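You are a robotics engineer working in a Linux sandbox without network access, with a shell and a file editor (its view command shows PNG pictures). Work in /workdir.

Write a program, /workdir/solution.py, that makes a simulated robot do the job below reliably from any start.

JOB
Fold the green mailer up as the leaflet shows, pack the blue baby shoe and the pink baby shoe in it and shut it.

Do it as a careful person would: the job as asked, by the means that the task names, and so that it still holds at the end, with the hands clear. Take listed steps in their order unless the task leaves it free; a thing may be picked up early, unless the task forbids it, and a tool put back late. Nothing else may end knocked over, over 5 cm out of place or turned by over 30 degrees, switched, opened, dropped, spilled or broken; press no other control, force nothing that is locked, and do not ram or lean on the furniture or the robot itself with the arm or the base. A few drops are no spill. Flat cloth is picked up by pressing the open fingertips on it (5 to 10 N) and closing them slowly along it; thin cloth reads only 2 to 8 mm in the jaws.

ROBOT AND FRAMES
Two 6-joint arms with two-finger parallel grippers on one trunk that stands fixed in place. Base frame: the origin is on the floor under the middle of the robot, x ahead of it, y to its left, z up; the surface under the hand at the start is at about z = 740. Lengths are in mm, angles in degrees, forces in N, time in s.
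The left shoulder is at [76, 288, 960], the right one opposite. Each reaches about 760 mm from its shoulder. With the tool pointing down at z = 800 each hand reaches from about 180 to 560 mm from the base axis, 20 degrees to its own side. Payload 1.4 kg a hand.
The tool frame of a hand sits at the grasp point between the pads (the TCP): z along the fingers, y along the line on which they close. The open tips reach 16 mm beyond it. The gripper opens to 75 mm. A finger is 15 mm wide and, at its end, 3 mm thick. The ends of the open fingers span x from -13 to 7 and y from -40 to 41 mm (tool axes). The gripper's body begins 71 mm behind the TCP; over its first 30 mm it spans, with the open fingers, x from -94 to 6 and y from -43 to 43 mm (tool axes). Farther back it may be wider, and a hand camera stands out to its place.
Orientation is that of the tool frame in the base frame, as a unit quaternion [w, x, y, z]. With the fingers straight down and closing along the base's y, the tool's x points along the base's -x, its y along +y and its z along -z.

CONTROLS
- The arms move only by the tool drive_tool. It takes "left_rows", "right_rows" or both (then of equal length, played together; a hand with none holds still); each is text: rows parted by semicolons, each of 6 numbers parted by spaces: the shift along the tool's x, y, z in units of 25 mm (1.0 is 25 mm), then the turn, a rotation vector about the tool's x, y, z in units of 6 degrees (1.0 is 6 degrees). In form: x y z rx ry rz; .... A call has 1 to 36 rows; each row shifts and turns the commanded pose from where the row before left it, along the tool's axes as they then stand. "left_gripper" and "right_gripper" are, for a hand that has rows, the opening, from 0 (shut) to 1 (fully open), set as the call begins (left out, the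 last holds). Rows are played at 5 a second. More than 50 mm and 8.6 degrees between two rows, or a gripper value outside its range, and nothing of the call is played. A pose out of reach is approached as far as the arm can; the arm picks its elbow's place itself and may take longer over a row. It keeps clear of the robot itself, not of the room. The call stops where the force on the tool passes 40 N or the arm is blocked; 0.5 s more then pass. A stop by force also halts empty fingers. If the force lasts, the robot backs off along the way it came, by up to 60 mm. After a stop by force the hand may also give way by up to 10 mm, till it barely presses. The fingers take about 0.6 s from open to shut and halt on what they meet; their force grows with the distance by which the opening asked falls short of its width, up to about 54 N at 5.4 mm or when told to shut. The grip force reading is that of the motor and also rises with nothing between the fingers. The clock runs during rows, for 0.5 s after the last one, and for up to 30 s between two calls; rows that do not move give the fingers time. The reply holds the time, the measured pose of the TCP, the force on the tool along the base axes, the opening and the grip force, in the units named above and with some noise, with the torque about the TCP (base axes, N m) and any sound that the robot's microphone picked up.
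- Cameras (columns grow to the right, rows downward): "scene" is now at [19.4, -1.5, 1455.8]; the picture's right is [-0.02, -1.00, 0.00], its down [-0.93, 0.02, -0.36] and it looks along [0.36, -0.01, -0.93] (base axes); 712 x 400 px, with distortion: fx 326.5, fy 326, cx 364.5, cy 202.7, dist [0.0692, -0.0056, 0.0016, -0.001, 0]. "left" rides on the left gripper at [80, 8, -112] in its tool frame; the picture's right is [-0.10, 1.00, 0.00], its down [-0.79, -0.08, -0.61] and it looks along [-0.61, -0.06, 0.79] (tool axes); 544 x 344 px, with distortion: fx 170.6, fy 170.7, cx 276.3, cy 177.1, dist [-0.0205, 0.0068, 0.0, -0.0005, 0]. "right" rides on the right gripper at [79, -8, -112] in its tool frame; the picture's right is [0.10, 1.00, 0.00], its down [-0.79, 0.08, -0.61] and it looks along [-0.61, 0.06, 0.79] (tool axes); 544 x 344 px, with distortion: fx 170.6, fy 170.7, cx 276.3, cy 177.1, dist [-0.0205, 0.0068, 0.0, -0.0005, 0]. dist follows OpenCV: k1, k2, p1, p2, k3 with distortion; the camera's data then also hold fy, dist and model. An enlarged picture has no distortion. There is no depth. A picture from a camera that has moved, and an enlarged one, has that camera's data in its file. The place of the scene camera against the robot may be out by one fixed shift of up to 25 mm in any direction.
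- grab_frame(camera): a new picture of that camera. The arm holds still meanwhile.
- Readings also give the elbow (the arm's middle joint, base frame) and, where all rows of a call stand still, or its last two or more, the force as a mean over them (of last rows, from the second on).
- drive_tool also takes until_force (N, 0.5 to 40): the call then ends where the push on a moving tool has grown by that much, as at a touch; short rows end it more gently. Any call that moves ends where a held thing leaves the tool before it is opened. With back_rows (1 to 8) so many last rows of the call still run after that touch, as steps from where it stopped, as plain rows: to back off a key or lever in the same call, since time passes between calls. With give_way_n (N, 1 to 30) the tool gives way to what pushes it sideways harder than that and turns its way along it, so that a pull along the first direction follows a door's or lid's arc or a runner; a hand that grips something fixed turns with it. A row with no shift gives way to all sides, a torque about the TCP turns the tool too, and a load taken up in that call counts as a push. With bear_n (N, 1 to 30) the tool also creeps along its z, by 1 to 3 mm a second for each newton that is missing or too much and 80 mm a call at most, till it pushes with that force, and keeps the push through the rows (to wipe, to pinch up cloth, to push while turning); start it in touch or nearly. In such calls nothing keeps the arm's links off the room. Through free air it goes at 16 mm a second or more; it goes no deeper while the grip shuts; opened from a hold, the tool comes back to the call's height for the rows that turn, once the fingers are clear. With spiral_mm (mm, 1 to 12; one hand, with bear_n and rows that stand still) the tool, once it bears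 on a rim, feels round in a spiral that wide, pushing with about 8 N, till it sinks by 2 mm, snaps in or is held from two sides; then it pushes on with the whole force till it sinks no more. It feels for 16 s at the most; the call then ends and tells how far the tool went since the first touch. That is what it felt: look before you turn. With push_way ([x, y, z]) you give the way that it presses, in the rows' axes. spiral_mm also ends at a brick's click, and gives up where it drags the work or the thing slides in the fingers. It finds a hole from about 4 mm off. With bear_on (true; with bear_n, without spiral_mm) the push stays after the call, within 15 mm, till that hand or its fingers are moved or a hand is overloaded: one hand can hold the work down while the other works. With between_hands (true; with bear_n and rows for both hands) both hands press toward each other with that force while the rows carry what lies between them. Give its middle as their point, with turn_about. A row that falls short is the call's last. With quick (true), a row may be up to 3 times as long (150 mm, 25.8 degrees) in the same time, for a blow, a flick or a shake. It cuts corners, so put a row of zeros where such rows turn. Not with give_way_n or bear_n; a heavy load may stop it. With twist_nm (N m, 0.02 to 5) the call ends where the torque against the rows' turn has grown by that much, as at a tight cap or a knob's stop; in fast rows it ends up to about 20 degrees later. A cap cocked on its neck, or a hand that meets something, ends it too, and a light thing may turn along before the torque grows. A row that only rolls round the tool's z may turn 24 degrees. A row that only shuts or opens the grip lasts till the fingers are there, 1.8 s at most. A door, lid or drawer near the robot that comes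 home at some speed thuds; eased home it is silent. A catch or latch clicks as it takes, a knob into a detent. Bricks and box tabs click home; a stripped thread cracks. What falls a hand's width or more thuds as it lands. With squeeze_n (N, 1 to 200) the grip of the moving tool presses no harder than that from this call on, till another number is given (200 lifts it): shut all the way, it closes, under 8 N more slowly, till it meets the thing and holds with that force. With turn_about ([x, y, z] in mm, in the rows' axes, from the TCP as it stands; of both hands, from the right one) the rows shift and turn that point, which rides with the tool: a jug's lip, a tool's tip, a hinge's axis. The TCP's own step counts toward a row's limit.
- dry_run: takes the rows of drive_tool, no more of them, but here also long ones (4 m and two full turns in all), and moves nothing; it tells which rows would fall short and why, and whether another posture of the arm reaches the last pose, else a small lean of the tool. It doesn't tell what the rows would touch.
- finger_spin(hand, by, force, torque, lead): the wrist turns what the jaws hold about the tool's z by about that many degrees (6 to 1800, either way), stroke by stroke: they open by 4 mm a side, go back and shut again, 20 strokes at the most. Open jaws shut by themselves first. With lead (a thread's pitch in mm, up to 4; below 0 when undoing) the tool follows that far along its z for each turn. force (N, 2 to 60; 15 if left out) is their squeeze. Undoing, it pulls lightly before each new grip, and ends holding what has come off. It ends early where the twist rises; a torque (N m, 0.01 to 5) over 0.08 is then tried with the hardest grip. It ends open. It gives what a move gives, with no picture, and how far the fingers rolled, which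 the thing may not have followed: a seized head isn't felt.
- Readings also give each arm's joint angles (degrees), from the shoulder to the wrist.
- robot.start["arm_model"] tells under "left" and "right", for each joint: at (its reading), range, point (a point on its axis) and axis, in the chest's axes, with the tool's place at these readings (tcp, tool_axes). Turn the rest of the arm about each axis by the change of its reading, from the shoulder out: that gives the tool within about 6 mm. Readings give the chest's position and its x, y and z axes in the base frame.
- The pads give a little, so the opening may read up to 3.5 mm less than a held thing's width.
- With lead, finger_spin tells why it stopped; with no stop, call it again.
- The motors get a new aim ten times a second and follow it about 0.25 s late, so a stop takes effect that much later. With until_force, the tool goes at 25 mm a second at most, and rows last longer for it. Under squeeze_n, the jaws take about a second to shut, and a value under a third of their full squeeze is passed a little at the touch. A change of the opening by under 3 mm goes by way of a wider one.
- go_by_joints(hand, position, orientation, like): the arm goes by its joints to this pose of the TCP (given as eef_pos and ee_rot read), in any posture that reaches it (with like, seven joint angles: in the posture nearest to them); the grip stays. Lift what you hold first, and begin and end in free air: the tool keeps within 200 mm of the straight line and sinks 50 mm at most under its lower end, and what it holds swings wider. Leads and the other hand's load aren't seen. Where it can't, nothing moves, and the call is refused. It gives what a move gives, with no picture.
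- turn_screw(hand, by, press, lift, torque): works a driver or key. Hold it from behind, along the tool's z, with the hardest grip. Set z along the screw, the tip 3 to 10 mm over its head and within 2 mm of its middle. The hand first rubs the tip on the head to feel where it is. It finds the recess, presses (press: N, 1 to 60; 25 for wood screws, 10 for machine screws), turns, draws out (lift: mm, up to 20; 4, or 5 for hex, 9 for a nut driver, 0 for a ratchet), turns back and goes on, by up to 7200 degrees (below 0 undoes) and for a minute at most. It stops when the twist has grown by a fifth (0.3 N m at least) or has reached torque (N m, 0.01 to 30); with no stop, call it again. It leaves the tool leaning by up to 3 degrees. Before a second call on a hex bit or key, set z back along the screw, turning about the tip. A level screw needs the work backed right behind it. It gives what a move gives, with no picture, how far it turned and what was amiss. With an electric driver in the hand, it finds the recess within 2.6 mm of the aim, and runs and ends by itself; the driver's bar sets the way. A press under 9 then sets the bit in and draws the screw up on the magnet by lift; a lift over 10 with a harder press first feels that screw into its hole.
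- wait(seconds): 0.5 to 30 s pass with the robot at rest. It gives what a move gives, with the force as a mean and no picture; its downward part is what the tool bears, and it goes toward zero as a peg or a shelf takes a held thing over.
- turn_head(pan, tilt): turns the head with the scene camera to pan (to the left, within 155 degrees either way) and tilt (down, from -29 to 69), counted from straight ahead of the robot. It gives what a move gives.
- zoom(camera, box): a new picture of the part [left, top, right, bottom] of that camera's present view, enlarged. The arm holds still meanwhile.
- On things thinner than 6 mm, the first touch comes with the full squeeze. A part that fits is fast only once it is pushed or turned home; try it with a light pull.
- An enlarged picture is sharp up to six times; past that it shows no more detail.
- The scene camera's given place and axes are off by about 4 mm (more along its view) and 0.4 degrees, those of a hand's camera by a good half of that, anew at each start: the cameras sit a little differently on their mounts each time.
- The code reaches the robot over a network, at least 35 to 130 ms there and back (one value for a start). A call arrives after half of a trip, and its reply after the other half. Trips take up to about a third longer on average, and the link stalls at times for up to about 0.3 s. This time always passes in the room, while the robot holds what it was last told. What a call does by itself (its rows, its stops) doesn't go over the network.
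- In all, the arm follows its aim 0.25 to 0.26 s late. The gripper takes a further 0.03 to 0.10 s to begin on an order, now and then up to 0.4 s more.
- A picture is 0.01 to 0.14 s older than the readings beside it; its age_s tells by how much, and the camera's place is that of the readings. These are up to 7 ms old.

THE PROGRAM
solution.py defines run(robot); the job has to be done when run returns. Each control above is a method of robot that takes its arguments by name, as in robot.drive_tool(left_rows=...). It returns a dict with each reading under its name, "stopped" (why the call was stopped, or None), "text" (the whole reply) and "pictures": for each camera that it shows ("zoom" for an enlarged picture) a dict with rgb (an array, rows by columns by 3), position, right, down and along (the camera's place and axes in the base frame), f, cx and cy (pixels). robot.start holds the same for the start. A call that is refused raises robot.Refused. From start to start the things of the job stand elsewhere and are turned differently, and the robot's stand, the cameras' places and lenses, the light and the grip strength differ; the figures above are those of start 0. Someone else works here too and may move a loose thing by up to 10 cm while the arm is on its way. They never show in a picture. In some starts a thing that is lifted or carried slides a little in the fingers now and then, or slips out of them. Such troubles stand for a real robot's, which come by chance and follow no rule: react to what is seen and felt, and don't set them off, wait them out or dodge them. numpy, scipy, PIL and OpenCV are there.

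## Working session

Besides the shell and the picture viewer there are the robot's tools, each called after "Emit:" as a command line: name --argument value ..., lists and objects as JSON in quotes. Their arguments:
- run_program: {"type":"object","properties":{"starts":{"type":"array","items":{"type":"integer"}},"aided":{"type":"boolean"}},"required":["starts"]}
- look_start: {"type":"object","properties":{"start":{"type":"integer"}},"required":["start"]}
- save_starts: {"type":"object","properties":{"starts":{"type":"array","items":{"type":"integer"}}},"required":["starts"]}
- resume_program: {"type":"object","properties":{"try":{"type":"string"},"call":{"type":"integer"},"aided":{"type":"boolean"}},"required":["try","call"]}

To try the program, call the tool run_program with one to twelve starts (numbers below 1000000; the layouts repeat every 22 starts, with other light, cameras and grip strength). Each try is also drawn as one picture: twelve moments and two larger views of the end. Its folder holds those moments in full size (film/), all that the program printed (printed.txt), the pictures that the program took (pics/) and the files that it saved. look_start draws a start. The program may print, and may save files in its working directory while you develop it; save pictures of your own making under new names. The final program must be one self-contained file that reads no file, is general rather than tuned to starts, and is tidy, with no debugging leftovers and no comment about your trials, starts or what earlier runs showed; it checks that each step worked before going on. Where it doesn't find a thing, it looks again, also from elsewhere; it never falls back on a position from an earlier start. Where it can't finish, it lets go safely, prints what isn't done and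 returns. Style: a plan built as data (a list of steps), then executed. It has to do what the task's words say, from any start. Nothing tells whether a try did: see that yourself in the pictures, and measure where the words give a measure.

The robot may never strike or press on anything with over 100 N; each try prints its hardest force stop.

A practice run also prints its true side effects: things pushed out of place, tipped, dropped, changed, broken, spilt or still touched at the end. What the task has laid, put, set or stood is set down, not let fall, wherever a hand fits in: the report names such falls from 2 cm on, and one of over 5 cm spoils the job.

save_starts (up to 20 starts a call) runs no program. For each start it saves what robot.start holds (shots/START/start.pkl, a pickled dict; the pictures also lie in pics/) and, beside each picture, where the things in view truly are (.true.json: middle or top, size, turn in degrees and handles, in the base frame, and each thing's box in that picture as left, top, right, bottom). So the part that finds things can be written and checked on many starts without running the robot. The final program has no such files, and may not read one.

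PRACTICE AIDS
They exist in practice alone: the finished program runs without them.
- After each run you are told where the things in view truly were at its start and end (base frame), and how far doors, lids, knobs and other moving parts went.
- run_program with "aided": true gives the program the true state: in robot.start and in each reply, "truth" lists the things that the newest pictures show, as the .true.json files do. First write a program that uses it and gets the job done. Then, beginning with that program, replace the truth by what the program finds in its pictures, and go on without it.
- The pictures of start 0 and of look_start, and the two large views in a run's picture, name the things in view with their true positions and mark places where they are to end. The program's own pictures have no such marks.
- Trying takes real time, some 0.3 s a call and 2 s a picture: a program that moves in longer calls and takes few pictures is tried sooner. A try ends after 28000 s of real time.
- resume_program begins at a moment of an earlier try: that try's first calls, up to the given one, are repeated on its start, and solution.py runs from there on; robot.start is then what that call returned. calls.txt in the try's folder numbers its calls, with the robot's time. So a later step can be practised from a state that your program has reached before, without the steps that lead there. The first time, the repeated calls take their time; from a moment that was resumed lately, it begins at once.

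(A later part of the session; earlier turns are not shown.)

```bash
cd /workdir/dev; sed -n 1,300p p6.py
```

```text
# ---------------------------------------------------------------- the work
# Paths are given as for the right hand; the left hand does them mirrored.

def ray(out, deg):
    return cos(deg) * out + sin(deg) * Z


def leaning(outward, toward_robot):
    """Tool axes of a hand that leans to its own side and toward the robot, its jaws closing along u."""
    return turn(V, outward) @ turn(U, toward_robot) @ tool(0, 180, -90)


def forking(toward_robot):
    """Tool axes of a hand that leans toward the robot, its jaws closing in the plane in which the lid swings."""
    return turn(U, toward_robot) @ turn(V, 21) @ tool(0, 90, 0)


def finger(axes, opening, side):
    """The tip of the open finger that stands on a given side."""
    return SHUT_TIP + (opening / 2 + 1) * np.sign(axes[:, 1] @ side) * V


def on_panel(panel, u, v, off, folds):
    """The point that lies `off` before the inner face of a panel at its point u, v."""
    rot, shift = Mailer(0, 0, 0, folds).placements[panel]
    return rot @ vec(u, v, CARD / 2 + off) + shift - TABLE_Z * Z


BESIDE = Way(vec(230, -20, 125), tool(35, 180, -90))
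BLANK_VIEWS = [Way(vec(*at), axes) for at, axes in (
    ((120, 0, 150), tool(0, 0, -90)), ((150, -20, 130), tool(35, 180, -90)), ((140, -30, 130), tool(58, 165, -100)),
    ((50, 70, 150), tool(22, 110, -90)), ((90, -10, 140), leaning(10, 33)), ((60, 0, 170), tool(15, 150, -150)),
    ((120, -80, 170), tool(6, -90, -50)), ((120, 0, 150), tool(10, 90, 0)), ((90, -10, 180), forking(40)))]

Pin = namedtuple("Pin", "at axes newtons brace above")
ON_FAR_SIDE = Pin((-110, 0, 0), tool(40, 180, -90), 24, (-2, 0, 0), 60)
ON_LID = Pin((0, 185, 0), tool(38, 125, -80), 24, (-2, 0, 0), 90)
ON_BASE_REAR = Pin((-45, 50, 0), tool(45, 190, -60), 24, (0, -4, 0), 70)
ON_BASE = Pin((50, -20, 0), tool(38, 160, -20), 20, (0, 0, 0), 60)
ON_NEAR_SIDE = Pin((148, 0, 0), tool(32, 180, -90), 26, (0, 0, 0), 60)
IN_BOX = Pin((14, -12, 0), leaning(15, 22), 18, (0, 0, 0), 115)

Flap = namedtuple("Flap", "edge out length axes top")
INNER_EDGE = Flap(vec(236.8, 0, 0), U, 73, tool(7, 180, -90), 60)
WING_EDGE = Flap(vec(139.5, 203, 0), U, 62.5, turn(V, 7) @ turn(Z, -8) @ tool(22, 90, -90), 50)
FRONT_EDGE = Flap(vec(60, -136, 0), -V, 72.3, tool(7, 90, 0), 70)

SHOE_GRIP_HEIGHT = 18
SLOTS = [Way(vec(0, 27, CARD), turn(U, 10) @ tool(0, 0, 0)), Way(vec(0, -24, CARD), turn(U, -6) @ tool(0, 0, 0))]


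class Job:
    """What the robot knows, and the things that it can do."""

    def __init__(self, robot):
        self.robot = robot
        self.hands, self.eyes = Hands(robot), Eyes(robot)
        self.holds = {}  # how each hand holds the mailer, if it does
        self.shoes, self.packed = {}, {}
        self.mailer = self.room = self.route = None

    def look(self, doubts=None):
        self.mailer = self.hands.frame = measure(self.eyes.mailer_view(self.mailer), self.mailer, doubts or {})

    # ------------------------------------------------------------ coming and going

    def park(self, *arms):
        aims = {}
        for arm in arms or self.hands.both:
            arm.work_with(SHUT_TIP)
            arm.bias = np.zeros(3)
            high = Way(vec(*arm.aim.at[:2], max(arm.aim.at[2], TABLE_Z + 160)), arm.aim.axes)
            aims[arm] = [arm.aim, high, Way(vec(270, -440 * arm.side, TABLE_Z + 210), tool(0, 0, 180))]
        self.hands.follow(aims, pace=40)

    def let_go(self, arm):
        """Lets go, and returns the point above the walls that the hand can draw out to."""
        hands = self.hands
        self.holds.pop(arm, None)
        if arm.aim.force.any():
            hands.move(arm, hands.aimed(arm) + 2 * Z)
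        arm.work_with(SHUT_TIP)
        at = hands.aimed(arm)
        back = Z if arm.squeezing else hands.own(arm, arm.aim.at - arm.aim.axes[:, 2]) - at
        if arm.squeezing:
            hands.grip(arm, min(arm.opening + 22, FULL_OPENING))
        return at + np.clip((115 - at[2]) / max(back[2], 0.1), 0, 180) * back

    def withdraw(self, arm):
        """Takes a hand to wait beside the mailer."""
        out = self.let_go(arm)
        if np.linalg.norm(out - BESIDE.at) > 15:
            self.hands.travel(arm, out, BESIDE)

    def take_hold(self, arm, hold):
        if self.holds.get(arm) is not hold:
            self.withdraw(arm)
            self.holds[arm] = hold
            hold[0](self, arm, *hold[1:])
            self.look()

    def clear_hands(self):
        """Sets down what a hand carries, lets go of the mailer and parks both arms."""
        for arm in self.hands.both:
            with suppress(Failed):
                if arm.load and arm.opening > 20:
                    at = self.hands.aimed(arm)
                    self.hands.move(arm, vec(*at[:2], 115), vec(max(at[0], 200), at[1], 115))
                    self.set_down(arm, TABLE_Z)
            arm.load = None
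            with suppress(Failed):
                self.hands.travel(arm, self.let_go(arm))
            with suppress(Failed):
                self.park(arm)

    def recover(self, doubts):
        self.clear_hands()
        with suppress(Failed):
            if doubts or self.mailer and any(self.mailer.folds.values()):
                self.look(doubts)
            else:
                self.mailer = self.eyes.find_blank()

    def pin(self, arm, pin):
        """Pins the card to the table with the shut fingertips, braced against a push that is to come."""
        at = vec(*pin.at)
        self.hands.travel(arm, Way(at + pin.above * Z, pin.axes), at + 16 * Z, opening=0)
        self.hands.press({arm: at + CARD * Z}, pin.newtons, vec(*pin.brace))

    def clamp(self, arm):
        """Takes the finished side wall between the fingers."""
        hands, at = self.hands, vec(84.6, -12, 47)
        hands.travel(arm, Way(vec(170, -10, 115), leaning(0, 45)), at + 50 * Z, opening=34)
        hands.settle(arm, within=1.5, tries=2)
        hands.move(arm, at, pace=15, rest=1)
        hands.settle(arm, within=1.5, tries=2)
        hands.grip(arm, 0, 7, newtons=15)
        hands.move(arm, Way(at, None, -8 * Z), rest=1)

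    def back_up(self, arm):
        """Lays the shut fingers behind the back wall, so that the box cannot slide away from the robot."""
        def behind(gap, u=-12):
            return on_panel("back", u, 88, -8.3 - gap, self.mailer.folds)

        axes = turn(Z, 3) @ turn(U, self.mailer.folds["back"] - 90) @ tool(62, 180, -90)
        self.hands.travel(arm, Way(vec(190, 0, 130), axes), behind(25, 110) + 30 * Z, behind(15), opening=0)
        self.hands.settle(arm, within=1.5, tries=2)
        self.hands.move(arm, behind(0), pace=5, rest=1)

    # ------------------------------------------------------------ getting ready

    def survey(self, _):
        self.robot.turn_head(pan=0, tilt=60)
        self.park()
        self.mailer = self.eyes.find_blank()

    def calibrate(self, arm):
        """Learns where the hand truly is from how its camera sees the blank."""
        blank, self.hands.frame = self.mailer, Mailer(*HOME, -90)
        sightings, errors = [], arm.errors
        for view in BLANK_VIEWS:
            self.hands.travel(arm, view, opening=FULL_OPENING, pace=40, rest=2)
            shot = self.eyes.hand_shot(arm)
            edges = blank_edges(from_hand(arm, shot, arm.angles, errors), blank)
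            if len(edges.at) > 100:
                more = sightings + [Sighting(shot, arm.angles, edges)]
                better, misfits = arm_errors(arm, more, blank)
                if max(misfits) < 3.5:
                    sightings, errors = more, better
        self.park(arm)
        self.mailer = self.eyes.find_blank()
        if len(sightings) < 5 or np.linalg.norm(self.mailer.origin - blank.origin) > 4:
            raise Failed(f"the {arm.name} camera's pictures of the blank do not agree")
        arm.allow_for(errors)

    def plan_room(self, _):
        picture = self.eyes.overview()
        self.shoes = self.eyes.find_shoes(picture)
        for colour in {"blue", "pink"} - set(self.shoes):
            self.seek_shoe(colour)
        self.room = Room(picture, self.mailer, self.shoes.values())
        goal = self.room.work_place(HOME + (self.hands.left.errors + self.hands.right.errors)[6:8] / 2)
        self.route = self.room.route(self.mailer, goal, self.shoes.values())

    def clear_way(self, _):
        """Sets aside each shoe that is in the way or too far off to be taken straight from above."""
        needed = self.room.needed(self.route)
        for colour, shoe in list(self.shoes.items()):
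            arm = self.nearer_arm(shoe)
            if needed[self.room.cells(shoe_axis(shoe))].min() < 28 or self.grasp(arm, shoe, leans=(0,)) is None:
                shoe = self.pick_up(arm, colour)
                others = [other for other in self.shoes.values() if other is not shoe]
                spot = self.room.free_spot(needed, shoe, others, arm.true_chain.points[0])
                self.set_aside(arm, shoe, spot)

    def slide_blank(self, _):
        """Slides the blank along its route, stroke by stroke, under the fingertips of both hands."""
        for goal, within in zip(self.route[1:], (25, 25, 7)):
            for _ in range(8):
                way = goal - pose_of(self.mailer)
                way[2] = wrap(way[2])
                if np.linalg.norm(way * (1, 1, 4)) < within:
                    break
                self.stroke(pose_of(self.mailer) + way / np.ceil(np.abs(way / (130, 130, 50)).max()))
            else:
                raise Failed("the blank does not follow the fingers")
        self.hands.frame = self.mailer

    def stroke(self, goal):
        hands, start = self.hands, pose_of(self.mailer)
        blanks = [blank_at(pose) for pose in np.linspace(start, goal, 7)]
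        grid = np.mgrid[-230:231:10, -130:321:10, 0:1].reshape(3, -1).T
        grid = grid[(panel_at(grid) >= 0) & (cdist(grid, RIMS.at[RIMS.crease < 0]).min(1) > 22)]
        tracks = np.array([blank.origin + grid @ blank.axes.T + CARD * Z for blank in blanks])
        hands.frame, paths = Mailer(*HOME, -90), {}
        for arm in sorted(hands.both, key=lambda arm: arm.side * (start + goal)[1], reverse=True):
            off = np.linalg.norm(tracks - vec(HOME[0] - 20, -80 * arm.side, TABLE_Z), axis=2).max(0)
            best = off.argmin()
            paths[arm] = [hands.own(arm, at) for at in tracks[:, best]]
            tracks = tracks[:, ((tracks[:, [best], 1] - tracks[:, :, 1]) * arm.side).max(0) < -130]
        hands.move_together({arm: [Way(path[0] + vec(50, 0, 100), tool(28, 180, -90)), path[0] + 14 * Z]
                             for arm, path in paths.items()}, dict.fromkeys(paths, 0))
        hands.press({arm: path[0] for arm, path in paths.items()}, 10)
        hands.move_together({arm: [Way(vec(*at[:2], hands.aimed(arm)[2]), None, arm.aim.force * Z + 3.5 * unit(at - before))
                                   for at, before in zip(path, [2 * path[0] - path[1]] + path)]
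                             for arm, path in paths.items()}, pace=12, rest=1)
        hands.move_together({arm: [path[-1] + 5 * Z, path[-1] + vec(50, 0, 100), BESIDE] for arm, path in paths.items()})
        self.mailer = blanks[-1]
        self.look()

    # ------------------------------------------------------------ folding the box

    def pry(self, arm, flap):
        """Lifts a flat flap by friction on its edge, so far that its crease keeps it ajar."""
        hands, (edge, out, length, axes, top) = self.hands, flap
        arm.work_with(finger(axes, 60, out))
        hands.travel(arm, Way(edge + 30 * out + 90 * Z, axes), edge + 12 * out + 30 * Z, opening=60)
        edge = edge + hands.touch(arm, edge + 10 * out) * Z
        crease = edge - length * out
        hands.move(arm, edge + 10 * out + 3 * Z, edge + 4 * out + 2 * Z,
                   *[Way(edge - 2 * out, None, -push * out - down * Z) for push, down in ((4, 3), (6, 4), (8, 5))],
                   pace=3, rest=2)
        hands.move(arm, *[Way(edge - 2 * out, None, -8 * out - down * Z) for down in (4, 3, 2, 1)],
                   *[Way(crease + (length - 2) * ray(out, a), None, -min(10, 8 + a / 5) * ray(out, a))
                     for a in steps(0, top, 5)], pace=8)
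        hands.move(arm, crease + (length + 3) * ray(out, top), crease + (length + 25) * ray(out, top),
                   crease + (length + 25) * ray(out, top) + 40 * Z)

    def lift_back(self, arm):
        """Slips one finger under the wing and swings the lid and the back wall up."""
        def swing(angle):
            return Way(vec(114 - min(0.3 * angle, 6), 63.7, 0) + 146 * ray(V, angle), turn(-axes[:, 2], angle / 2) @ axes)

        hands, axes = self.hands, tool(62, 165, -105)
        arm.work_with(finger(axes, FULL_OPENING, -Z))
        hands.travel(arm, Way(vec(170, 150, 120), axes), vec(155, 210, 25), opening=FULL_OPENING)
        floor = hands.touch(arm, vec(152, 210, 2)) + 1
        hands.move(arm, vec(152, 210, floor), vec(114, 210, floor), pace=8, rest=1)
        hands.move(arm, *map(swing, steps(2, 95, 6)), pace=15, rest=1)
        hands.move(arm, *map(swing, steps(95, 45, 6)), swing(45).at - 70 * axes[:, 2], pace=15)

    def bend(self, arm, swing, first, top, last, pace):
        """Bends a crease far past square and dwells there, since card springs back by two fifths."""
        self.hands.move(arm, *map(swing, steps(first, top, 7)), pace=pace, rest=1)
        self.hands.wait(10)
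        self.hands.move(arm, *map(swing, steps(top, last, 7)), pace=pace)

    def fold_back(self, arm):
        def swing(angle):
            def ramp(angles, values):
                return np.interp(angle, angles, values)
            at = vec(ramp((80, 110), (100, 55)), 63.7, 0) + ramp((110, 145), (146, 90)) * ray(V, angle) + 7 * ray(V, angle - 90)
            return Way(at, tool(ramp((85, 130), (68, 35)), ramp((60, 90), (160, 178)), ramp((60, 90), (-110, -92))))

        first = min(self.mailer.folds["back"], 80) - 12
        self.hands.travel(arm, vec(200, 0, 150), Way(swing(first).at + 70 * U, swing(first).axes), opening=0)
        self.bend(arm, swing, first, 160, 80, pace=15)
        self.hands.move(arm, swing(80).at + 80 * U)

    def fold_front(self, arm):
        def swing(angle):
            low = max(0, 1 - angle / 60)
            at = vec(30, -63.7, 1.3 - 11 * low) + (58 + 12 * low) * ray(-V, angle) + 4 * ray(-V, angle - 90)
            return Way(at, tool(np.interp(angle, (30, 120), (16, 3)), 90, 0), 3 * ray(-V, angle + 90) - 2 * low * ray(-V, angle))

        first = min(self.mailer.folds["front"], 75)
        start = swing(first)
        self.hands.travel(arm, vec(180, 0, 160), Way(vec(130, -150, 120), start.axes), start.at + vec(0, -25, 50),
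                          start.at - 20 * V, opening=0)
        self.bend(arm, swing, first, 160, 75, pace=12)
        self.hands.move(arm, swing(75).at + 50 * Z, vec(160, -100, 130))

    def turn_ear(self, arm, way):
        """Swings an ear inward, pushing low down, where the wall that bears it does not give."""
        def swing(angle):
            along, behind = turn(Z, -way * angle) @ U, turn(Z, -way * angle) @ V * way
            toward = np.interp(angle, (0, 60), (155, 174)) if way > 0 else 178
            return Way(vec(84.2, 65 * way, 16) + 46 * along + 5 * behind, tool(55, toward, toward + 90),
```

```bash
cd /workdir/dev; sed -n 300,560p p6.py; cat p7.py
```

```text
            return Way(vec(84.2, 65 * way, 16) + 46 * along + 5 * behind, tool(55, toward, toward + 90),
                       -np.clip(angle / 15, 0, 1) * behind)

        first = min(self.mailer.folds[f"{arm.name} {'back' if way > 0 else 'front'} ear"], 10) - 28
        start = swing(first)
        self.hands.travel(arm, *[Way(start.at - back * start.axes[:, 2], start.axes) for back in (80, 40, 0)], opening=0)
        self.hands.move(arm, *map(swing, steps(first, 108, 10)), pace=12, rest=8)
        self.hands.move(arm, *map(swing, steps(108, 45, 12)), vec(185, 40 * way, 70), pace=12)

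    def fold_ears(self, arm):
        """Pushes both ears of one side far into the box with the two open fingers."""
        hands = self.hands
        hands.travel(arm, Way(vec(175, 3, 80), turn(U, 11) @ tool(18, 180, 0)), vec(145, 3, 45), opening=70)
        hands.move(arm, *[Way(vec(u, 3, 45), None, -2 * U) for u in (85, 50)], pace=12, rest=1)
        hands.wait(10)
        for u, opening in ((58, 54), (72, 38)):
            hands.move(arm, vec(u, 3, 45), opening=opening, pace=6)
        hands.move(arm, vec(115, 3, 45), vec(170, 0, 90), pace=10)

    def right_back(self, arm):
        def swing(angle):
            return vec(98, 63.7, 1.3) + 146 * ray(V, angle) + 14 * ray(V, angle - 90)

        first = min(self.mailer.folds["back"] - 10, 70)
        self.hands.travel(arm, vec(200, 0, 150), Way(swing(first) + 75 * U, tool(68, 160, -110)), opening=0)
        self.hands.move(arm, *map(swing, steps(first, 95, 6)), pace=15, rest=2)
        self.hands.move(arm, swing(80), swing(80) + 80 * U, vec(200, 0, 150), pace=20)

    def right_front(self, arm):
        def swing(angle):
            return vec(30, -63.7, 1.3) + 58 * ray(-V, angle) + 6 * ray(-V, angle - 90)

        first = min(self.mailer.folds["front"] - 10, 70)
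        self.hands.travel(arm, vec(180, 0, 160), Way(vec(130, -130, 130), tool(10, 90, 0)), swing(first) + vec(0, -15, 50),
                          swing(first) - 15 * V, opening=0)
        self.hands.move(arm, *map(swing, steps(first, 95, 6)), pace=8, rest=2)
        self.hands.move(arm, swing(70), swing(70) + 60 * Z, vec(180, -60, 130), pace=20)

    def roll_side(self, arm):
        """Raises a side wall, rolls its inner part over the ears between the jaws and presses it home."""
        def rise(angle):
            low = max(0, 1 - angle / 60)
            at = vec(87.6, 22, 1.3 - 11 * low) + (134 + 12 * low) * ray(U, angle) + 4 * ray(U, angle - 90)
            return Way(at, leaning(25 - angle / 9, 38), -2 * low * ray(U, angle))

        def over(angle, opening):
            axes = leaning(np.interp(angle, (180, 207), (16, 0)), 38)
            pushing = vec(85, 22, 74) + np.interp(angle, (100, 180, 230), (53, 58, 55)) * ray(U, angle)
            pushing += np.interp(angle, (180, 230), (4, 2)) * ray(U, angle - 90)
            return Way(pushing + opening / 2 * axes[:, 1] * np.sign(axes[0, 1]), axes)

        hands, helper = self.hands, self.hands.other(arm)
        hands.travel(arm, Way(vec(260, 22, 90), leaning(25, 38)), vec(255, 22, 25), opening=0)
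        floor = hands.touch(arm, vec(252, 22, 0)) + 2
        hands.move(arm, vec(252, 22, floor), vec(232, 22, floor), *map(rise, steps(8, 85, 7)), over(100, 0), pace=12, rest=1)
        for angle, opening in ((120, 36), (145, 75)):
            hands.move(arm, over(angle, opening), opening=opening, pace=8)
        hands.move(arm, *[over(angle, 75) for angle in steps(150, 180, 10)], pace=8, rest=1)
        if self.holds[helper][0] is Job.pin:
            self.withdraw(helper)
        hands.move(arm, *[over(angle, 75) for angle in steps(180, 205, 10)], pace=8, rest=1)
        for angle, opening in ((207, 60), (222, 45), (240, 38)):
            hands.grip(arm, opening, 3)
            hands.move(arm, over(angle, opening), pace=4, rest=1)
        hands.grip(arm, 0, 6)
        hands.grip(arm, 0, 4, newtons=3)
        self.seat(arm)

    def seat(self, arm):
        """Presses on the wall's ridge with the gripper's body until the tabs click."""
        hands = self.hands
        at, height, hands.heard = hands.where(arm), 22, ""
        while "click" not in hands.heard:
            if arm.force[2] > 33 or height < -12:
                raise Failed(f"the {arm.name} inner wall does not click home")
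            height -= 4 if arm.force[2] < 15 else 2
            hands.move(arm, vec(*at[:2], height), pace=4, rest=1)
        hands.move(arm, vec(*at[:2], 16), pace=4)
        parts = "outer", "top", "inner", "front ear", "back ear"
        self.mailer = self.mailer.changed(folds={f"{arm.name} {part}": 90 for part in parts})

    # ------------------------------------------------------------ the shoes

    def nearer_arm(self, shoe):
        return self.hands.left if shoe.at[1] > self.mailer.y else self.hands.right

    def seek_shoe(self, colour):
        """Looks for a shoe with the scene camera, then with each hand's camera over its half of the table."""
        self.park()
        shoe = self.eyes.find_shoes(self.eyes.overview()).get(colour)
        for arm, y in product(self.hands.both, (400, 250)):
            if shoe is None:
                self.hands.follow({arm: [arm.aim, Way(vec(330, -y * arm.side, TABLE_Z + 230), tool(0, 0, 180))]}, rest=2)
                shoe = self.shoe_under(arm, colour)
                self.park(arm)
        if shoe is None:
            raise Failed(f"the {colour} shoe is not in view")
        self.shoes[colour] = shoe

    def shoe_under(self, arm, colour, *guesses):
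        picture = self.eyes.hand_view(arm)
        found = (fit_shoe(picture, spot) for spot in (*guesses, *shoe_spots(picture)))
        return next((shoe for shoe in found if shoe and shoe.colour == colour), None)

    def grasp(self, arm, shoe, leans=(0, 10, 18, 26)):
        """The tool axes for a grip across a shoe, as upright as the arm's reach allows."""
        outward = unit((shoe.at - arm.true_chain.points[0]) * [1, 1, 0])
        for lean in leans:
            options = [turn(np.cross(outward, Z), lean) @ grip_axes(-Z, way * turn(Z, shoe.heading) @ U) for way in (1, -1)]
            margins = [min(arm.margin(shoe.at + 12 * outward + height * Z, axes) for height in (10, 110)) for axes in options]
            if max(margins) > 5:
                return options[np.argmax(margins)]
        return None

    def pick_up(self, arm, colour):
        hands, shoe = self.hands, self.shoes[colour]
        self.park(arm)
        for _ in range(4):
            axes = self.grasp(arm, shoe)
            if axes is None:
                raise Failed(f"the {colour} shoe is out of reach")
            hands.follow({arm: [arm.aim, Way(shoe.at + 110 * Z, axes)]}, {arm: FULL_OPENING}, rest=2)
            guess, shoe = shoe, self.shoe_under(arm, colour, shoe.at)
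            if shoe is None:
                self.seek_shoe(colour)
                raise Failed(f"the {colour} shoe was not where it had been")
            self.shoes[colour] = shoe
            if np.linalg.norm(shoe.at - guess.at) < 12 and abs(sin(shoe.heading - guess.heading)) < 0.12:
                break
        for height, pace in ((70, 20), (SHOE_GRIP_HEIGHT, 8)):
            hands.follow({arm: [arm.aim, Way(shoe.at + height * Z, axes)]}, pace=pace, rest=1)
            if arm.force[2] > 12:
                raise Failed(f"the fingers came down on the {colour} shoe")
            hands.settle(arm, within=1.5, tries=2)
        hands.grip(arm, 0, 8, newtons=20)
        if arm.opening < 20:
            raise Failed(f"the fingers shut beside the {colour} shoe")
        arm.load = colour
        hands.follow({arm: [arm.aim, arm.aim._replace(at=arm.aim.at + 15 * Z)]}, pace=8)
        return shoe

    def set_down(self, arm, floor):
        """Lowers the shoe until the floor bears it, and opens the jaws a little."""
        hands = self.hands
        for height in (6, 1, -2, -5):
            hands.follow({arm: [arm.aim, Way(vec(*arm.aim.at[:2], floor + SHOE_GRIP_HEIGHT + height), arm.aim.axes)]},
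                         pace=6, rest=1)
            if arm.force[2] > 4:
                break
        arm.load = None
        hands.grip(arm, min(arm.opening + 9, FULL_OPENING))
        hands.follow({arm: [arm.aim, Way(arm.aim.at - 95 * arm.aim.axes[:, 2], arm.aim.axes)]}, pace=12)

    def set_aside(self, arm, shoe, spot):
        swings = [wrap(heading - shoe.heading) for heading in (0, 180)]
        at = vec(*spot[:2], arm.aim.at[2])
        swing = max(swings, key=lambda swing: min(arm.margin(at, turn(Z, swing) @ arm.aim.axes), 20) - abs(swing) / 10)
        self.hands.follow({arm: [arm.aim, Way(at, turn(Z, swing) @ arm.aim.axes)]}, pace=15)
        self.set_down(arm, TABLE_Z)
        self.shoes[shoe.colour] = shoe._replace(at=spot, heading=shoe.heading + swing)
        self.park(arm)

    def pack(self, _, colour):
        hands, slot = self.hands, SLOTS[len(self.packed)]
        self.seek_shoe(colour)
        arm = self.nearer_arm(self.shoes[colour])
        self.pick_up(arm, colour)
        low, high = (SHOE_GRIP_HEIGHT + height for height in (15, 88))
        near = vec(175, slot.at[1], low)
        hands.travel(arm, Way((hands.aimed(arm) + near) / 2, tool(0, 0, -70)), Way(near, tool(0, 0, 0)), pace=15)
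        hands.move(arm, Way(near + (high - low) * Z, slot.axes), slot.at - high * slot.axes[:, 2], pace=15, rest=1)
        hands.settle(arm, within=1.5, tries=2)
        hands.move(arm, slot.at - (SHOE_GRIP_HEIGHT + 14) * slot.axes[:, 2], pace=8, rest=1)
        self.set_down(arm, TABLE_Z + CARD)
        hands.move(arm, vec(200, -10, 130))
        self.look()
        picture = self.eyes.mailer_view(self.mailer)
        along = self.mailer.origin + (slot.at + 40 * Z + np.outer(np.arange(-30, 31, 5), U)) @ self.mailer.axes.T
        if is_shoe(picture.sample(picture.tint, picture.project(along))).mean() < 0.4:
            raise Failed(f"the {colour} shoe does not show in the box")
        self.packed[colour] = slot

    # ------------------------------------------------------------ the lid

    def fold_wing(self, arm):
        def swing(angle, push=3.5):
            def point(off):
                return on_panel("right wing", 113, 174, off, {**self.mailer.folds, "right wing": angle})
            at = point(-5 - 8 * np.clip(1 - angle / 50, 0, 1))
            return Way(at, tool(65, 165, -15), push * np.clip(angle / 15, 0, 1) * (point(1) - point(0)))

        hands, start = self.hands, swing(-15)
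        hands.travel(arm, Way(vec(190, 0, 130), start.axes), start.at + vec(60, 8, 15), start, opening=0)
        hands.move(arm, *map(swing, steps(-15, 160, 10)), pace=10, rest=1)
        hands.wait(10)
        hands.move(arm, *[swing(angle, 0) for angle in steps(160, 75, 10)], pace=8)
        hands.move(arm, vec(150, 10, 125), vec(190, -20, 130))

    def fold_tuck(self, arm):
        """Takes the tuck between the fingers and rolls it forward; it has to stay springy to hold the lid."""
        def roll(angle, lean, depth=12):
            at = on_panel("tuck", 15, 259 + depth, 0, {**self.mailer.folds, "tuck": angle})
            return Way(at, forking(lean), 1.5 * min(1, angle / 30) * V)

        hands, start = self.hands, roll(0, 25, 30)
        hands.travel(arm, Way(vec(150, -20, 230), start.axes), start.at - 65 * start.axes[:, 2], opening=60)
        hands.settle(arm, within=2, tries=2)
        hands.move(arm, start, pace=12)
        hands.move(arm, roll(10, 30, 14), opening=26, pace=8)
        hands.grip(arm, 14)
        hands.move(arm, *[roll(angle, angle + 10) for angle in steps(20, 76, 8)], roll(91, 86), pace=8, rest=1)
        hands.grip(arm, 5)
        hands.wait(10)
        hands.grip(arm, FULL_OPENING)
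        away = roll(60, 65, 25)
        hands.move(arm, Way(away.at, away.axes), away.at + 70 * ray(-V, 35), vec(150, -50, 250))
        self.withdraw(hands.other(arm))

    def shut_lid(self, arm):
        """Forks the corner of lid and tuck, swings it down, steers the tuck behind the front wall and presses the lid."""
        def point(panel, v, off, lid, tuck=0):
            back = self.mailer.folds["back"]
            return on_panel(panel, 0, v, off, {"back": back, "lid": lid + 90 - back, "tuck": tuck})

        def toward_hinge(lid):
            return 3 * (point("lid", 0, 0, lid) - point("lid", 1, 0, lid))

        def on_tuck(lid, tuck, lean, off=-2, push=1):
            return Way(point("tuck", 301, off, lid, tuck), forking(lean), push * toward_hinge(lid))

        def on_corner(lid, tuck):
            lean = lid + tuck / 2 - 90
            return Way(point("lid", 259, 0, lid) + 30 * ray(V, lean - 90), forking(lean), toward_hinge(lid))

        def move(path, backing, pace=5):
            hands.move_together({arm: path, helper: [Way(hands.aimed(helper), None, -backing * V)]}, pace=pace, rest=1)

        hands, helper, folds = self.hands, self.hands.other(arm), self.mailer.folds
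        lid, tuck = folds["back"] + folds["lid"] - 90, folds["tuck"]
        arm.work_with(finger(forking(30), 48, -V))
        hands.travel(arm, Way(vec(120, -40, 270), forking(35)), on_tuck(lid, tuck, 35, -25, 0), opening=48)
        hands.settle(arm, within=2, tries=2)
        move([on_tuck(lid, tuck, 35, push=0), on_tuck(lid + 3, tuck + 15, 35), on_tuck(lid + 8, 90, 35)], 0)
        move([on_tuck(20, 93, 27), on_tuck(32, 95, 19), on_tuck(45, 100, 9)], 2)
        arm.work_with(SHUT_TIP)
        move([on_corner(45, 104)], 2)
        hands.grip(arm, 43, 4)
        for lid, tuck in ((53, 116), (60, 116), (66, 112)):
            move([on_corner(lid, tuck)], 3)
        hands.grip(arm, 60, 4)
        arm.work_with(finger(forking(30), 60, V))
        for lid, lean in ((72, 14), (82, -2), (93, -12)):
            move([Way(point("lid", 217, -3, lid), forking(lean), -4 * Z)], 1, pace=4)
        hands.wait(10)
        hands.move(helper, hands.aimed(helper) + 20 * V)
        hands.move(arm, hands.aimed(arm) + 10 * Z, hands.aimed(arm) + 60 * Z, pace=10)
        self.mailer = self.mailer.changed(folds={"tuck": 90})


# ---------------------------------------------------------------- the plan

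# work: what one hand does; hold: how the other hand holds the mailer meanwhile; least: the angles that creases
# have once the step is done; watch: the creases that may move in it, each with the span that it may move in.
Step = namedtuple("Step", "name hand work hold least watch", defaults=(None, {}, None))

WALLS = {"back": (20, 105), "front": (10, 105), "lid": (-10, 20), "left wing": (-10, 50)}
LID = {"lid": (-10, 20), "left wing": (-10, 110), "right wing": (-10, 110), "tuck": (-5, 80)}
NEAR_SIDE = (Job.pin, ON_NEAR_SIDE)


def ears(side):
    return {f"{side} front ear": (-20, 110), f"{side} back ear": (-20, 110)}


def edge_stage(crease, hand, flap, pin, least):
    return [Step(f"lift the edge of the {crease} flap", hand, (Job.pry, flap), (Job.pin, pin), {crease: least}, {crease: (0, 50)})]


def upright_steps(side, hold, least):
    return [Step("stand the back wall upright", "left", (Job.right_back,), NEAR_SIDE, {"back": least}, WALLS),
            Step("stand the front wall upright", side, (Job.right_front,), hold, {"front": least}, WALLS)]


def ear_stage(side):
    watch = {**WALLS, **ears(side)}
    return [*(Step(f"turn the {side} {wall} ear inward", side, (Job.turn_ear, way), NEAR_SIDE, {f"{side} {wall} ear": 40}, watch)
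              for wall, way in (("front", -1), ("back", 1))),
            *upright_steps(side, NEAR_SIDE, 76),
            Step(f"fold the {side} ears in", side, (Job.fold_ears,), NEAR_SIDE, dict.fromkeys(ears(side), 72), watch)]


def side_step(side, hold):
    return Step(f"fold the {side} wall over the ears until it clicks", side, (Job.roll_side,), hold,
                {f"{side} outer": 78, f"{side} top": 78}, {**WALLS, f"{side} outer": (0, 100)})


# Each stage is a list of steps. Steps that are done already are passed over; a stage that fails is begun again.
PLAN = [
    [Step("find the mailer", None, (Job.survey,))],
    [Step("learn the right arm's errors", "right", (Job.calibrate,))],
    [Step("learn the left arm's errors", "left", (Job.calibrate,))],
    [Step("find the shoes and a place to work", None, (Job.plan_room,)),
     Step("set aside the shoes that are in the way", None, (Job.clear_way,)),
     Step("slide the mailer to that place", None, (Job.slide_blank,))],
    edge_stage("right inner", "right", INNER_EDGE, ON_FAR_SIDE, 10),
    edge_stage("left inner", "left", INNER_EDGE, ON_FAR_SIDE, 10),
    edge_stage("left wing", "left", WING_EDGE, ON_LID, 9),
    edge_stage("front", "left", FRONT_EDGE, ON_BASE_REAR, 20),
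    [Step("lift the back wall", "left", (Job.lift_back,), (Job.pin, ON_BASE), {"back": 25}, {**WALLS, "back": (0, 70)})],
    [Step("fold the back wall up", "left", (Job.fold_back,), NEAR_SIDE, {"back": 70}, WALLS)],
    [Step("fold the front wall up", "left", (Job.fold_front,), NEAR_SIDE, {"front": 70}, WALLS)],
    ear_stage("left"),
    ear_stage("right"),
    [*upright_steps("left", NEAR_SIDE, 84), side_step("right", (Job.pin, IN_BOX))],
    [side_step("left", (Job.clamp,))],
    [Step("pack the blue shoe", None, (Job.pack, "blue"))],
    [Step("pack the pink shoe", None, (Job.pack, "pink"))],
    [Step("fold the left wing", "left", (Job.fold_wing,), (Job.clamp,), {"left wing": 75}, LID)],
    [Step("fold the right wing", "right", (Job.fold_wing,), (Job.clamp,), {"right wing": 75}, LID)],
    [Step("fold the tuck", "right", (Job.fold_tuck,), (Job.back_up,), {"tuck": 30}, LID)],
    [Step("shut the lid", "right", (Job.shut_lid,), (Job.back_up,), {"lid": 84}, {"lid": (0, 98)})],
]
ATTEMPTS = 4


def is_done(job, step, share=1.0):
    return all(job.mailer.folds[crease] >= share * least for crease, least in step.least.items())


def carry_out(job, step):
    arm = step.hand and getattr(job.hands, step.hand)
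    if step.hold:
        job.withdraw(arm)
        job.take_hold(job.hands.other(arm), step.hold)
    step.work[0](job, arm, *step.work[1:])
    if step.hold:
        job.withdraw(arm)
        job.look(step.watch)
    if not is_done(job, step, 0.9):
        raise Failed("it measures " + ", ".join(f"{crease} {job.mailer.folds[crease]:.0f} degrees" for crease in step.least))


def run_stage(job, stage):
    for _ in range(ATTEMPTS):
        try:
            for step in stage:
                if not (step.least and is_done(job, step)):
                    carry_out(job, step)
            return True
        except Failed as trouble:
            print(f"Trouble in the step '{step.name}': {trouble}.")
            job.recover(step.watch)
    return False


def run(robot):
    job = Job(robot)
    for number, stage in enumerate(PLAN):
        if not run_stage(job, stage):
            print("Not done: " + "; ".join(later[-1].name for later in PLAN[number:]) + ".")
            break
    job.clear_hands()
```

```bash
cd /workdir/dev; cat d1.py build.py fake.py x.py; ls /workdir /workdir/runs | tail -40
```

```text
# ---- dev hooks
import pickle, io, base64, zlib, traceback, time
np.set_printoptions(precision=1, suppress=True, linewidth=200)
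class Tap:
    def __init__(s, robot, n=0): s.r=robot; s.n=n; s.start=robot.start; s.Refused=robot.Refused; s.t=0; s.truth={t['name']:t for t in robot.start.get('truth',[])}; s.fresh=set()
    def __getattr__(s,name):
        f=getattr(s.r,name)
        def call(**k):
            r=f(**k); s.n+=1; s.t=r.get('time',s.t)
            if r.get('truth') and r.get('pictures'): s.truth.update({t['name']:t for t in r['truth']}); s.fresh={t['name'] for t in r['truth']}
            return r
        return call
class Pk(pickle.Pickler):
    def persistent_id(s,o):
        if isinstance(o,Tap): return 'robot'
        if isinstance(o,np.ndarray) and o.size>50000 and o.dtype==np.float32: return 'None'
        if isinstance(o,type) and globals().get(o.__name__) is o and not o.__module__.startswith(('numpy','scipy')): return o.__name__
        if callable(o) and getattr(o,'__qualname__','').startswith('Job.'): return o.__qualname__
def ck(job,name):
    with open(f'ck_{name}_{job.robot.n}.pkl','wb') as f: Pk(f).dump(job)
def unck(robot):
    tap=Tap(robot,RESUME[1])
    class Up(pickle.Unpickler):
        def persistent_load(s,k): return tap if k=='robot' else eval(k)
    job=Up(io.BytesIO(zlib.decompress(base64.b64decode(RESUME[2])))).load()
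    for a,h in job.holds.items(): job.holds[a]=next(s.hold for st in PLAN for s in st if s.hold and repr(s.hold)==repr(h))
    return job
def short(n):
    n=n.replace('green mailer ','').replace(' wall','').replace('lid wing','wing')
    return 'tuck' if 'tuck' in n else n
def abbr(n):
    w=n.split(); return ''.join(x[0].upper() for x in w[:-1])+w[-1][:3]
def log(*a):
    with open('log.txt','a') as f: print(*a,file=f)
def state(job,watch=()):
    m=job.mailer; T=job.robot.truth; t=T.get('green mailer'); s='[%d %.0fs]'%(job.robot.n,job.robot.t)
    if m: s+=' %.0f,%.0f,%.0f'%(m.x,m.y,m.yaw)
    if m and t: s+=' d(%.0f,%.0f,%.0f)'%(m.x-t['centre'][0],m.y-t['centre'][1],wrap(m.yaw-t['yaw']))+(' tilt%s'%t['tilt'] if t.get('tilt') else '')
    true={short(k):v['now'] for k,v in T.items() if 'now' in v}; last=job.__dict__.setdefault('dev_last',{})
    for n in (m.folds if m else ()):
        pair=(m.folds[n],true.get(n,m.folds[n]))
        if np.abs(np.subtract(pair,last.get(n,(0,0)))).max()>2.5: last[n]=pair; s+=' %s=%.0f/%.0f'%(abbr(n),*pair)
    return s
def st(job,arm,say=''):
    h=job.hands; log('    [%d]'%job.robot.n,say,arm.name[0],'aim',h.aimed(arm),'err',h.where(arm)-h.aimed(arm),'F',h.felt(arm),'w%.0f'%arm.opening)
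def peek(job,say=''):
    job.eyes.mailer_view(job.mailer); log('    peek',say,state(job))
def hook(cls,name,after=None,before=None):
    f=getattr(cls,name)
    def g(*a,**k):
        if before: before(*a,**k)
        r=f(*a,**k)
        if after: after(r,*a,**k)
        return r
    g.__qualname__=f.__qualname__+'_'; setattr(cls,name,g)
_carry_out=carry_out
def carry_out(job,step):
    try: _carry_out(job,step)
    except Failed as e:
        log('  FAILED',step.name,'::',str(e)[:150],[f.name+':%d'%f.lineno for f in traceback.extract_tb(e.__traceback__)][2:-1],state(job))
        for a in job.hands.both: st(job,a)
        if job.mailer: peek(job)
        raise
    log(step.name[:34],state(job))
_arm_errors=arm_errors
def arm_errors(arm,s,b):
    r=_arm_errors(arm,s,b); arm.dev_fit=np.array(r[1]); return r
hook(Arm,'allow_for',lambda r,a,e: log('  errors',e,'misfit',a.dev_fit))
hook(Room,'route',lambda r,s,b,g,sh: log('  front',s.front,'left',s.left,'route',r.round().tolist(),'gap',round(s.gap(s.swept(r))),[(x.colour,x.at[:2].round().tolist(),round(x.heading)) for x in sh]))
hook(Job,'stroke',lambda r,j,g: log('  stroke',g,pose_of(j.mailer)))
hook(Job,'pick_up',lambda r,j,a,c: (log('  picked',r.at,round(r.heading),j.robot.truth.get(c+' baby shoe',{}).get('centre')),st(j,a)))
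hook(Job,'set_down',lambda r,j,a,f: log('  set down',a.aim.at))
def run(robot):
    job=unck(robot) if RESUME else Job(Tap(robot))
    first=int(RESUME[0]) if RESUME else 0
    globals().get('prepare',lambda j:0)(job)
    for number,stage in list(enumerate(PLAN))[first:LAST]:
        if not run_stage(job,stage): print('gave up at',number); break
        ck(job,number+1)
    else:
        if LAST is not None: return
    job.clear_hands()
#!/usr/bin/env python3
# build.py final | build.py LAST [run stage] : dev build (extra hooks in x.py)
import sys,glob,zlib,base64,subprocess,os
src=''.join(open(f'/workdir/dev/p{k}.py').read() for k in range(8))
if sys.argv[1]!='final':
    r='None'
    if len(sys.argv)>2:
        run,name=sys.argv[2:4]; fs=sorted(glob.glob(f'/workdir/runs/{run}*/ck_{name}_*.pkl')); assert len(fs)==1,fs
        f=fs[0]; n=int(f[:-4].split('_')[-1]); r=repr((name,n,base64.b64encode(zlib.compress(open(f,'rb').read())).decode()))
        print('try',f.split('/')[-2],'call',n)
    src+=open('/workdir/dev/d1.py').read()+open('/workdir/dev/x.py').read()+f'\nLAST={sys.argv[1]}\nRESUME={r}\n'
open('/workdir/solution.py','w').write(src)
subprocess.run('python3 -m py_compile /workdir/solution.py; python3 -m pyflakes /workdir/solution.py 2>/dev/null',shell=True)
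# offline kinematic stand-in for the robot: runs the fold steps, records IK margins and hand poses
import pickle,sys,time
for f in ('p0','p1','p2','p3','p4','p5','p6','p7'): exec(open(f'/workdir/dev/{f}.py').read())
np.set_printoptions(precision=1, suppress=True, linewidth=200)
S=pickle.load(open('/workdir/shots/12/start.pkl','rb'))
AFTER={'right inner':15,'left inner':15,'left wing':15,'front':30}
class FakeHands(Hands):
    def drive(s,rows,extra):
        for a in s.both:
            if a.name+'_gripper' in extra: a.opening=max(extra[a.name+'_gripper']*75,40 if extra.get('squeeze_n')==20 else 0)
        for a in rows:
            a.angles=a.told_angles; a.reading=a.told; a.force=-a.aim.force+(5*Z if s.aimed(a)[2]<4 and not a.aim.force.any() else 0)
        if extra.get('pace')==4 or True: s.heard+='click'
    def wait(s,t): pass
LOG=[]; cur=[None]
def row_to(self,way):
    q,m=self.true_chain.inverse(way.at-way.axes@self.tip,way.axes,self.told_angles)
    if m>-90: self.told_angles=q
    self.told=self.chain.forward(self.told_angles)[:2]
    j=np.argmin(np.minimum(q-self.chain.limits[:,0],self.chain.limits[:,1]-q))
    LOG.append((cur[0],self.name,m,j,way.at-way.axes@self.tip,way.axes,self.opening,dict(cur[1].mailer.folds))); return np.zeros(6)
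Arm.row_to=row_to
class R: start=S
def play(x,y,yaw=-90):
    LOG.clear(); job=Job(R); job.hands=FakeHands(R); job.mailer=job.hands.frame=Mailer(x,y,yaw); cur[:]=['park',job]; job.park()
    job.look=lambda d=None: setattr(job.hands,'frame',job.mailer)
    for stage in PLAN[4:]:
        for step in stage:
            if not step.hold: continue
            cur[0]=step.name; arm=getattr(job.hands,step.hand)
            job.withdraw(arm); job.take_hold(job.hands.other(arm),step.hold); step.work[0](job,arm,*step.work[1:]); job.withdraw(arm)
            new={k:{10:15,9:15,20:30,25:35,70:87,40:58,72:87,76:80,84:88,78:90,75:91,30:50}[v] for k,v in step.least.items()}
            job.mailer=job.mailer.changed(folds=new)
    return job
def worst():
    W={}
    for n,a,m,j,at,*_ in LOG:
        if m<W.get(n,(999,))[0]: W[n]=(round(m),a[0],j+1,at)
    return W
if __name__=='__main__':
    t=time.time(); play(395,0); print(len(LOG),time.time()-t)
    for k,v in worst().items(): print('%-55s'%k,*v)

029_start12
030_start12
031_start12
032_start12
033_start12
034_start12
035_start12
036_start12
037_start12
038_start12
039_start12
040_start12
041_start12
042_start12
043_start12
044_start12
045_start12
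046_start12
047_start12
048_start12
049_start12
050_start12
051_start12
052_start12
053_start12
054_start12
055_start12
056_start12
057_start12
058_start12
059_start12
060_start12
061_start1
061_start14
061_start17
061_start4
062_start14
062_start17
062_start3
062_start9
```

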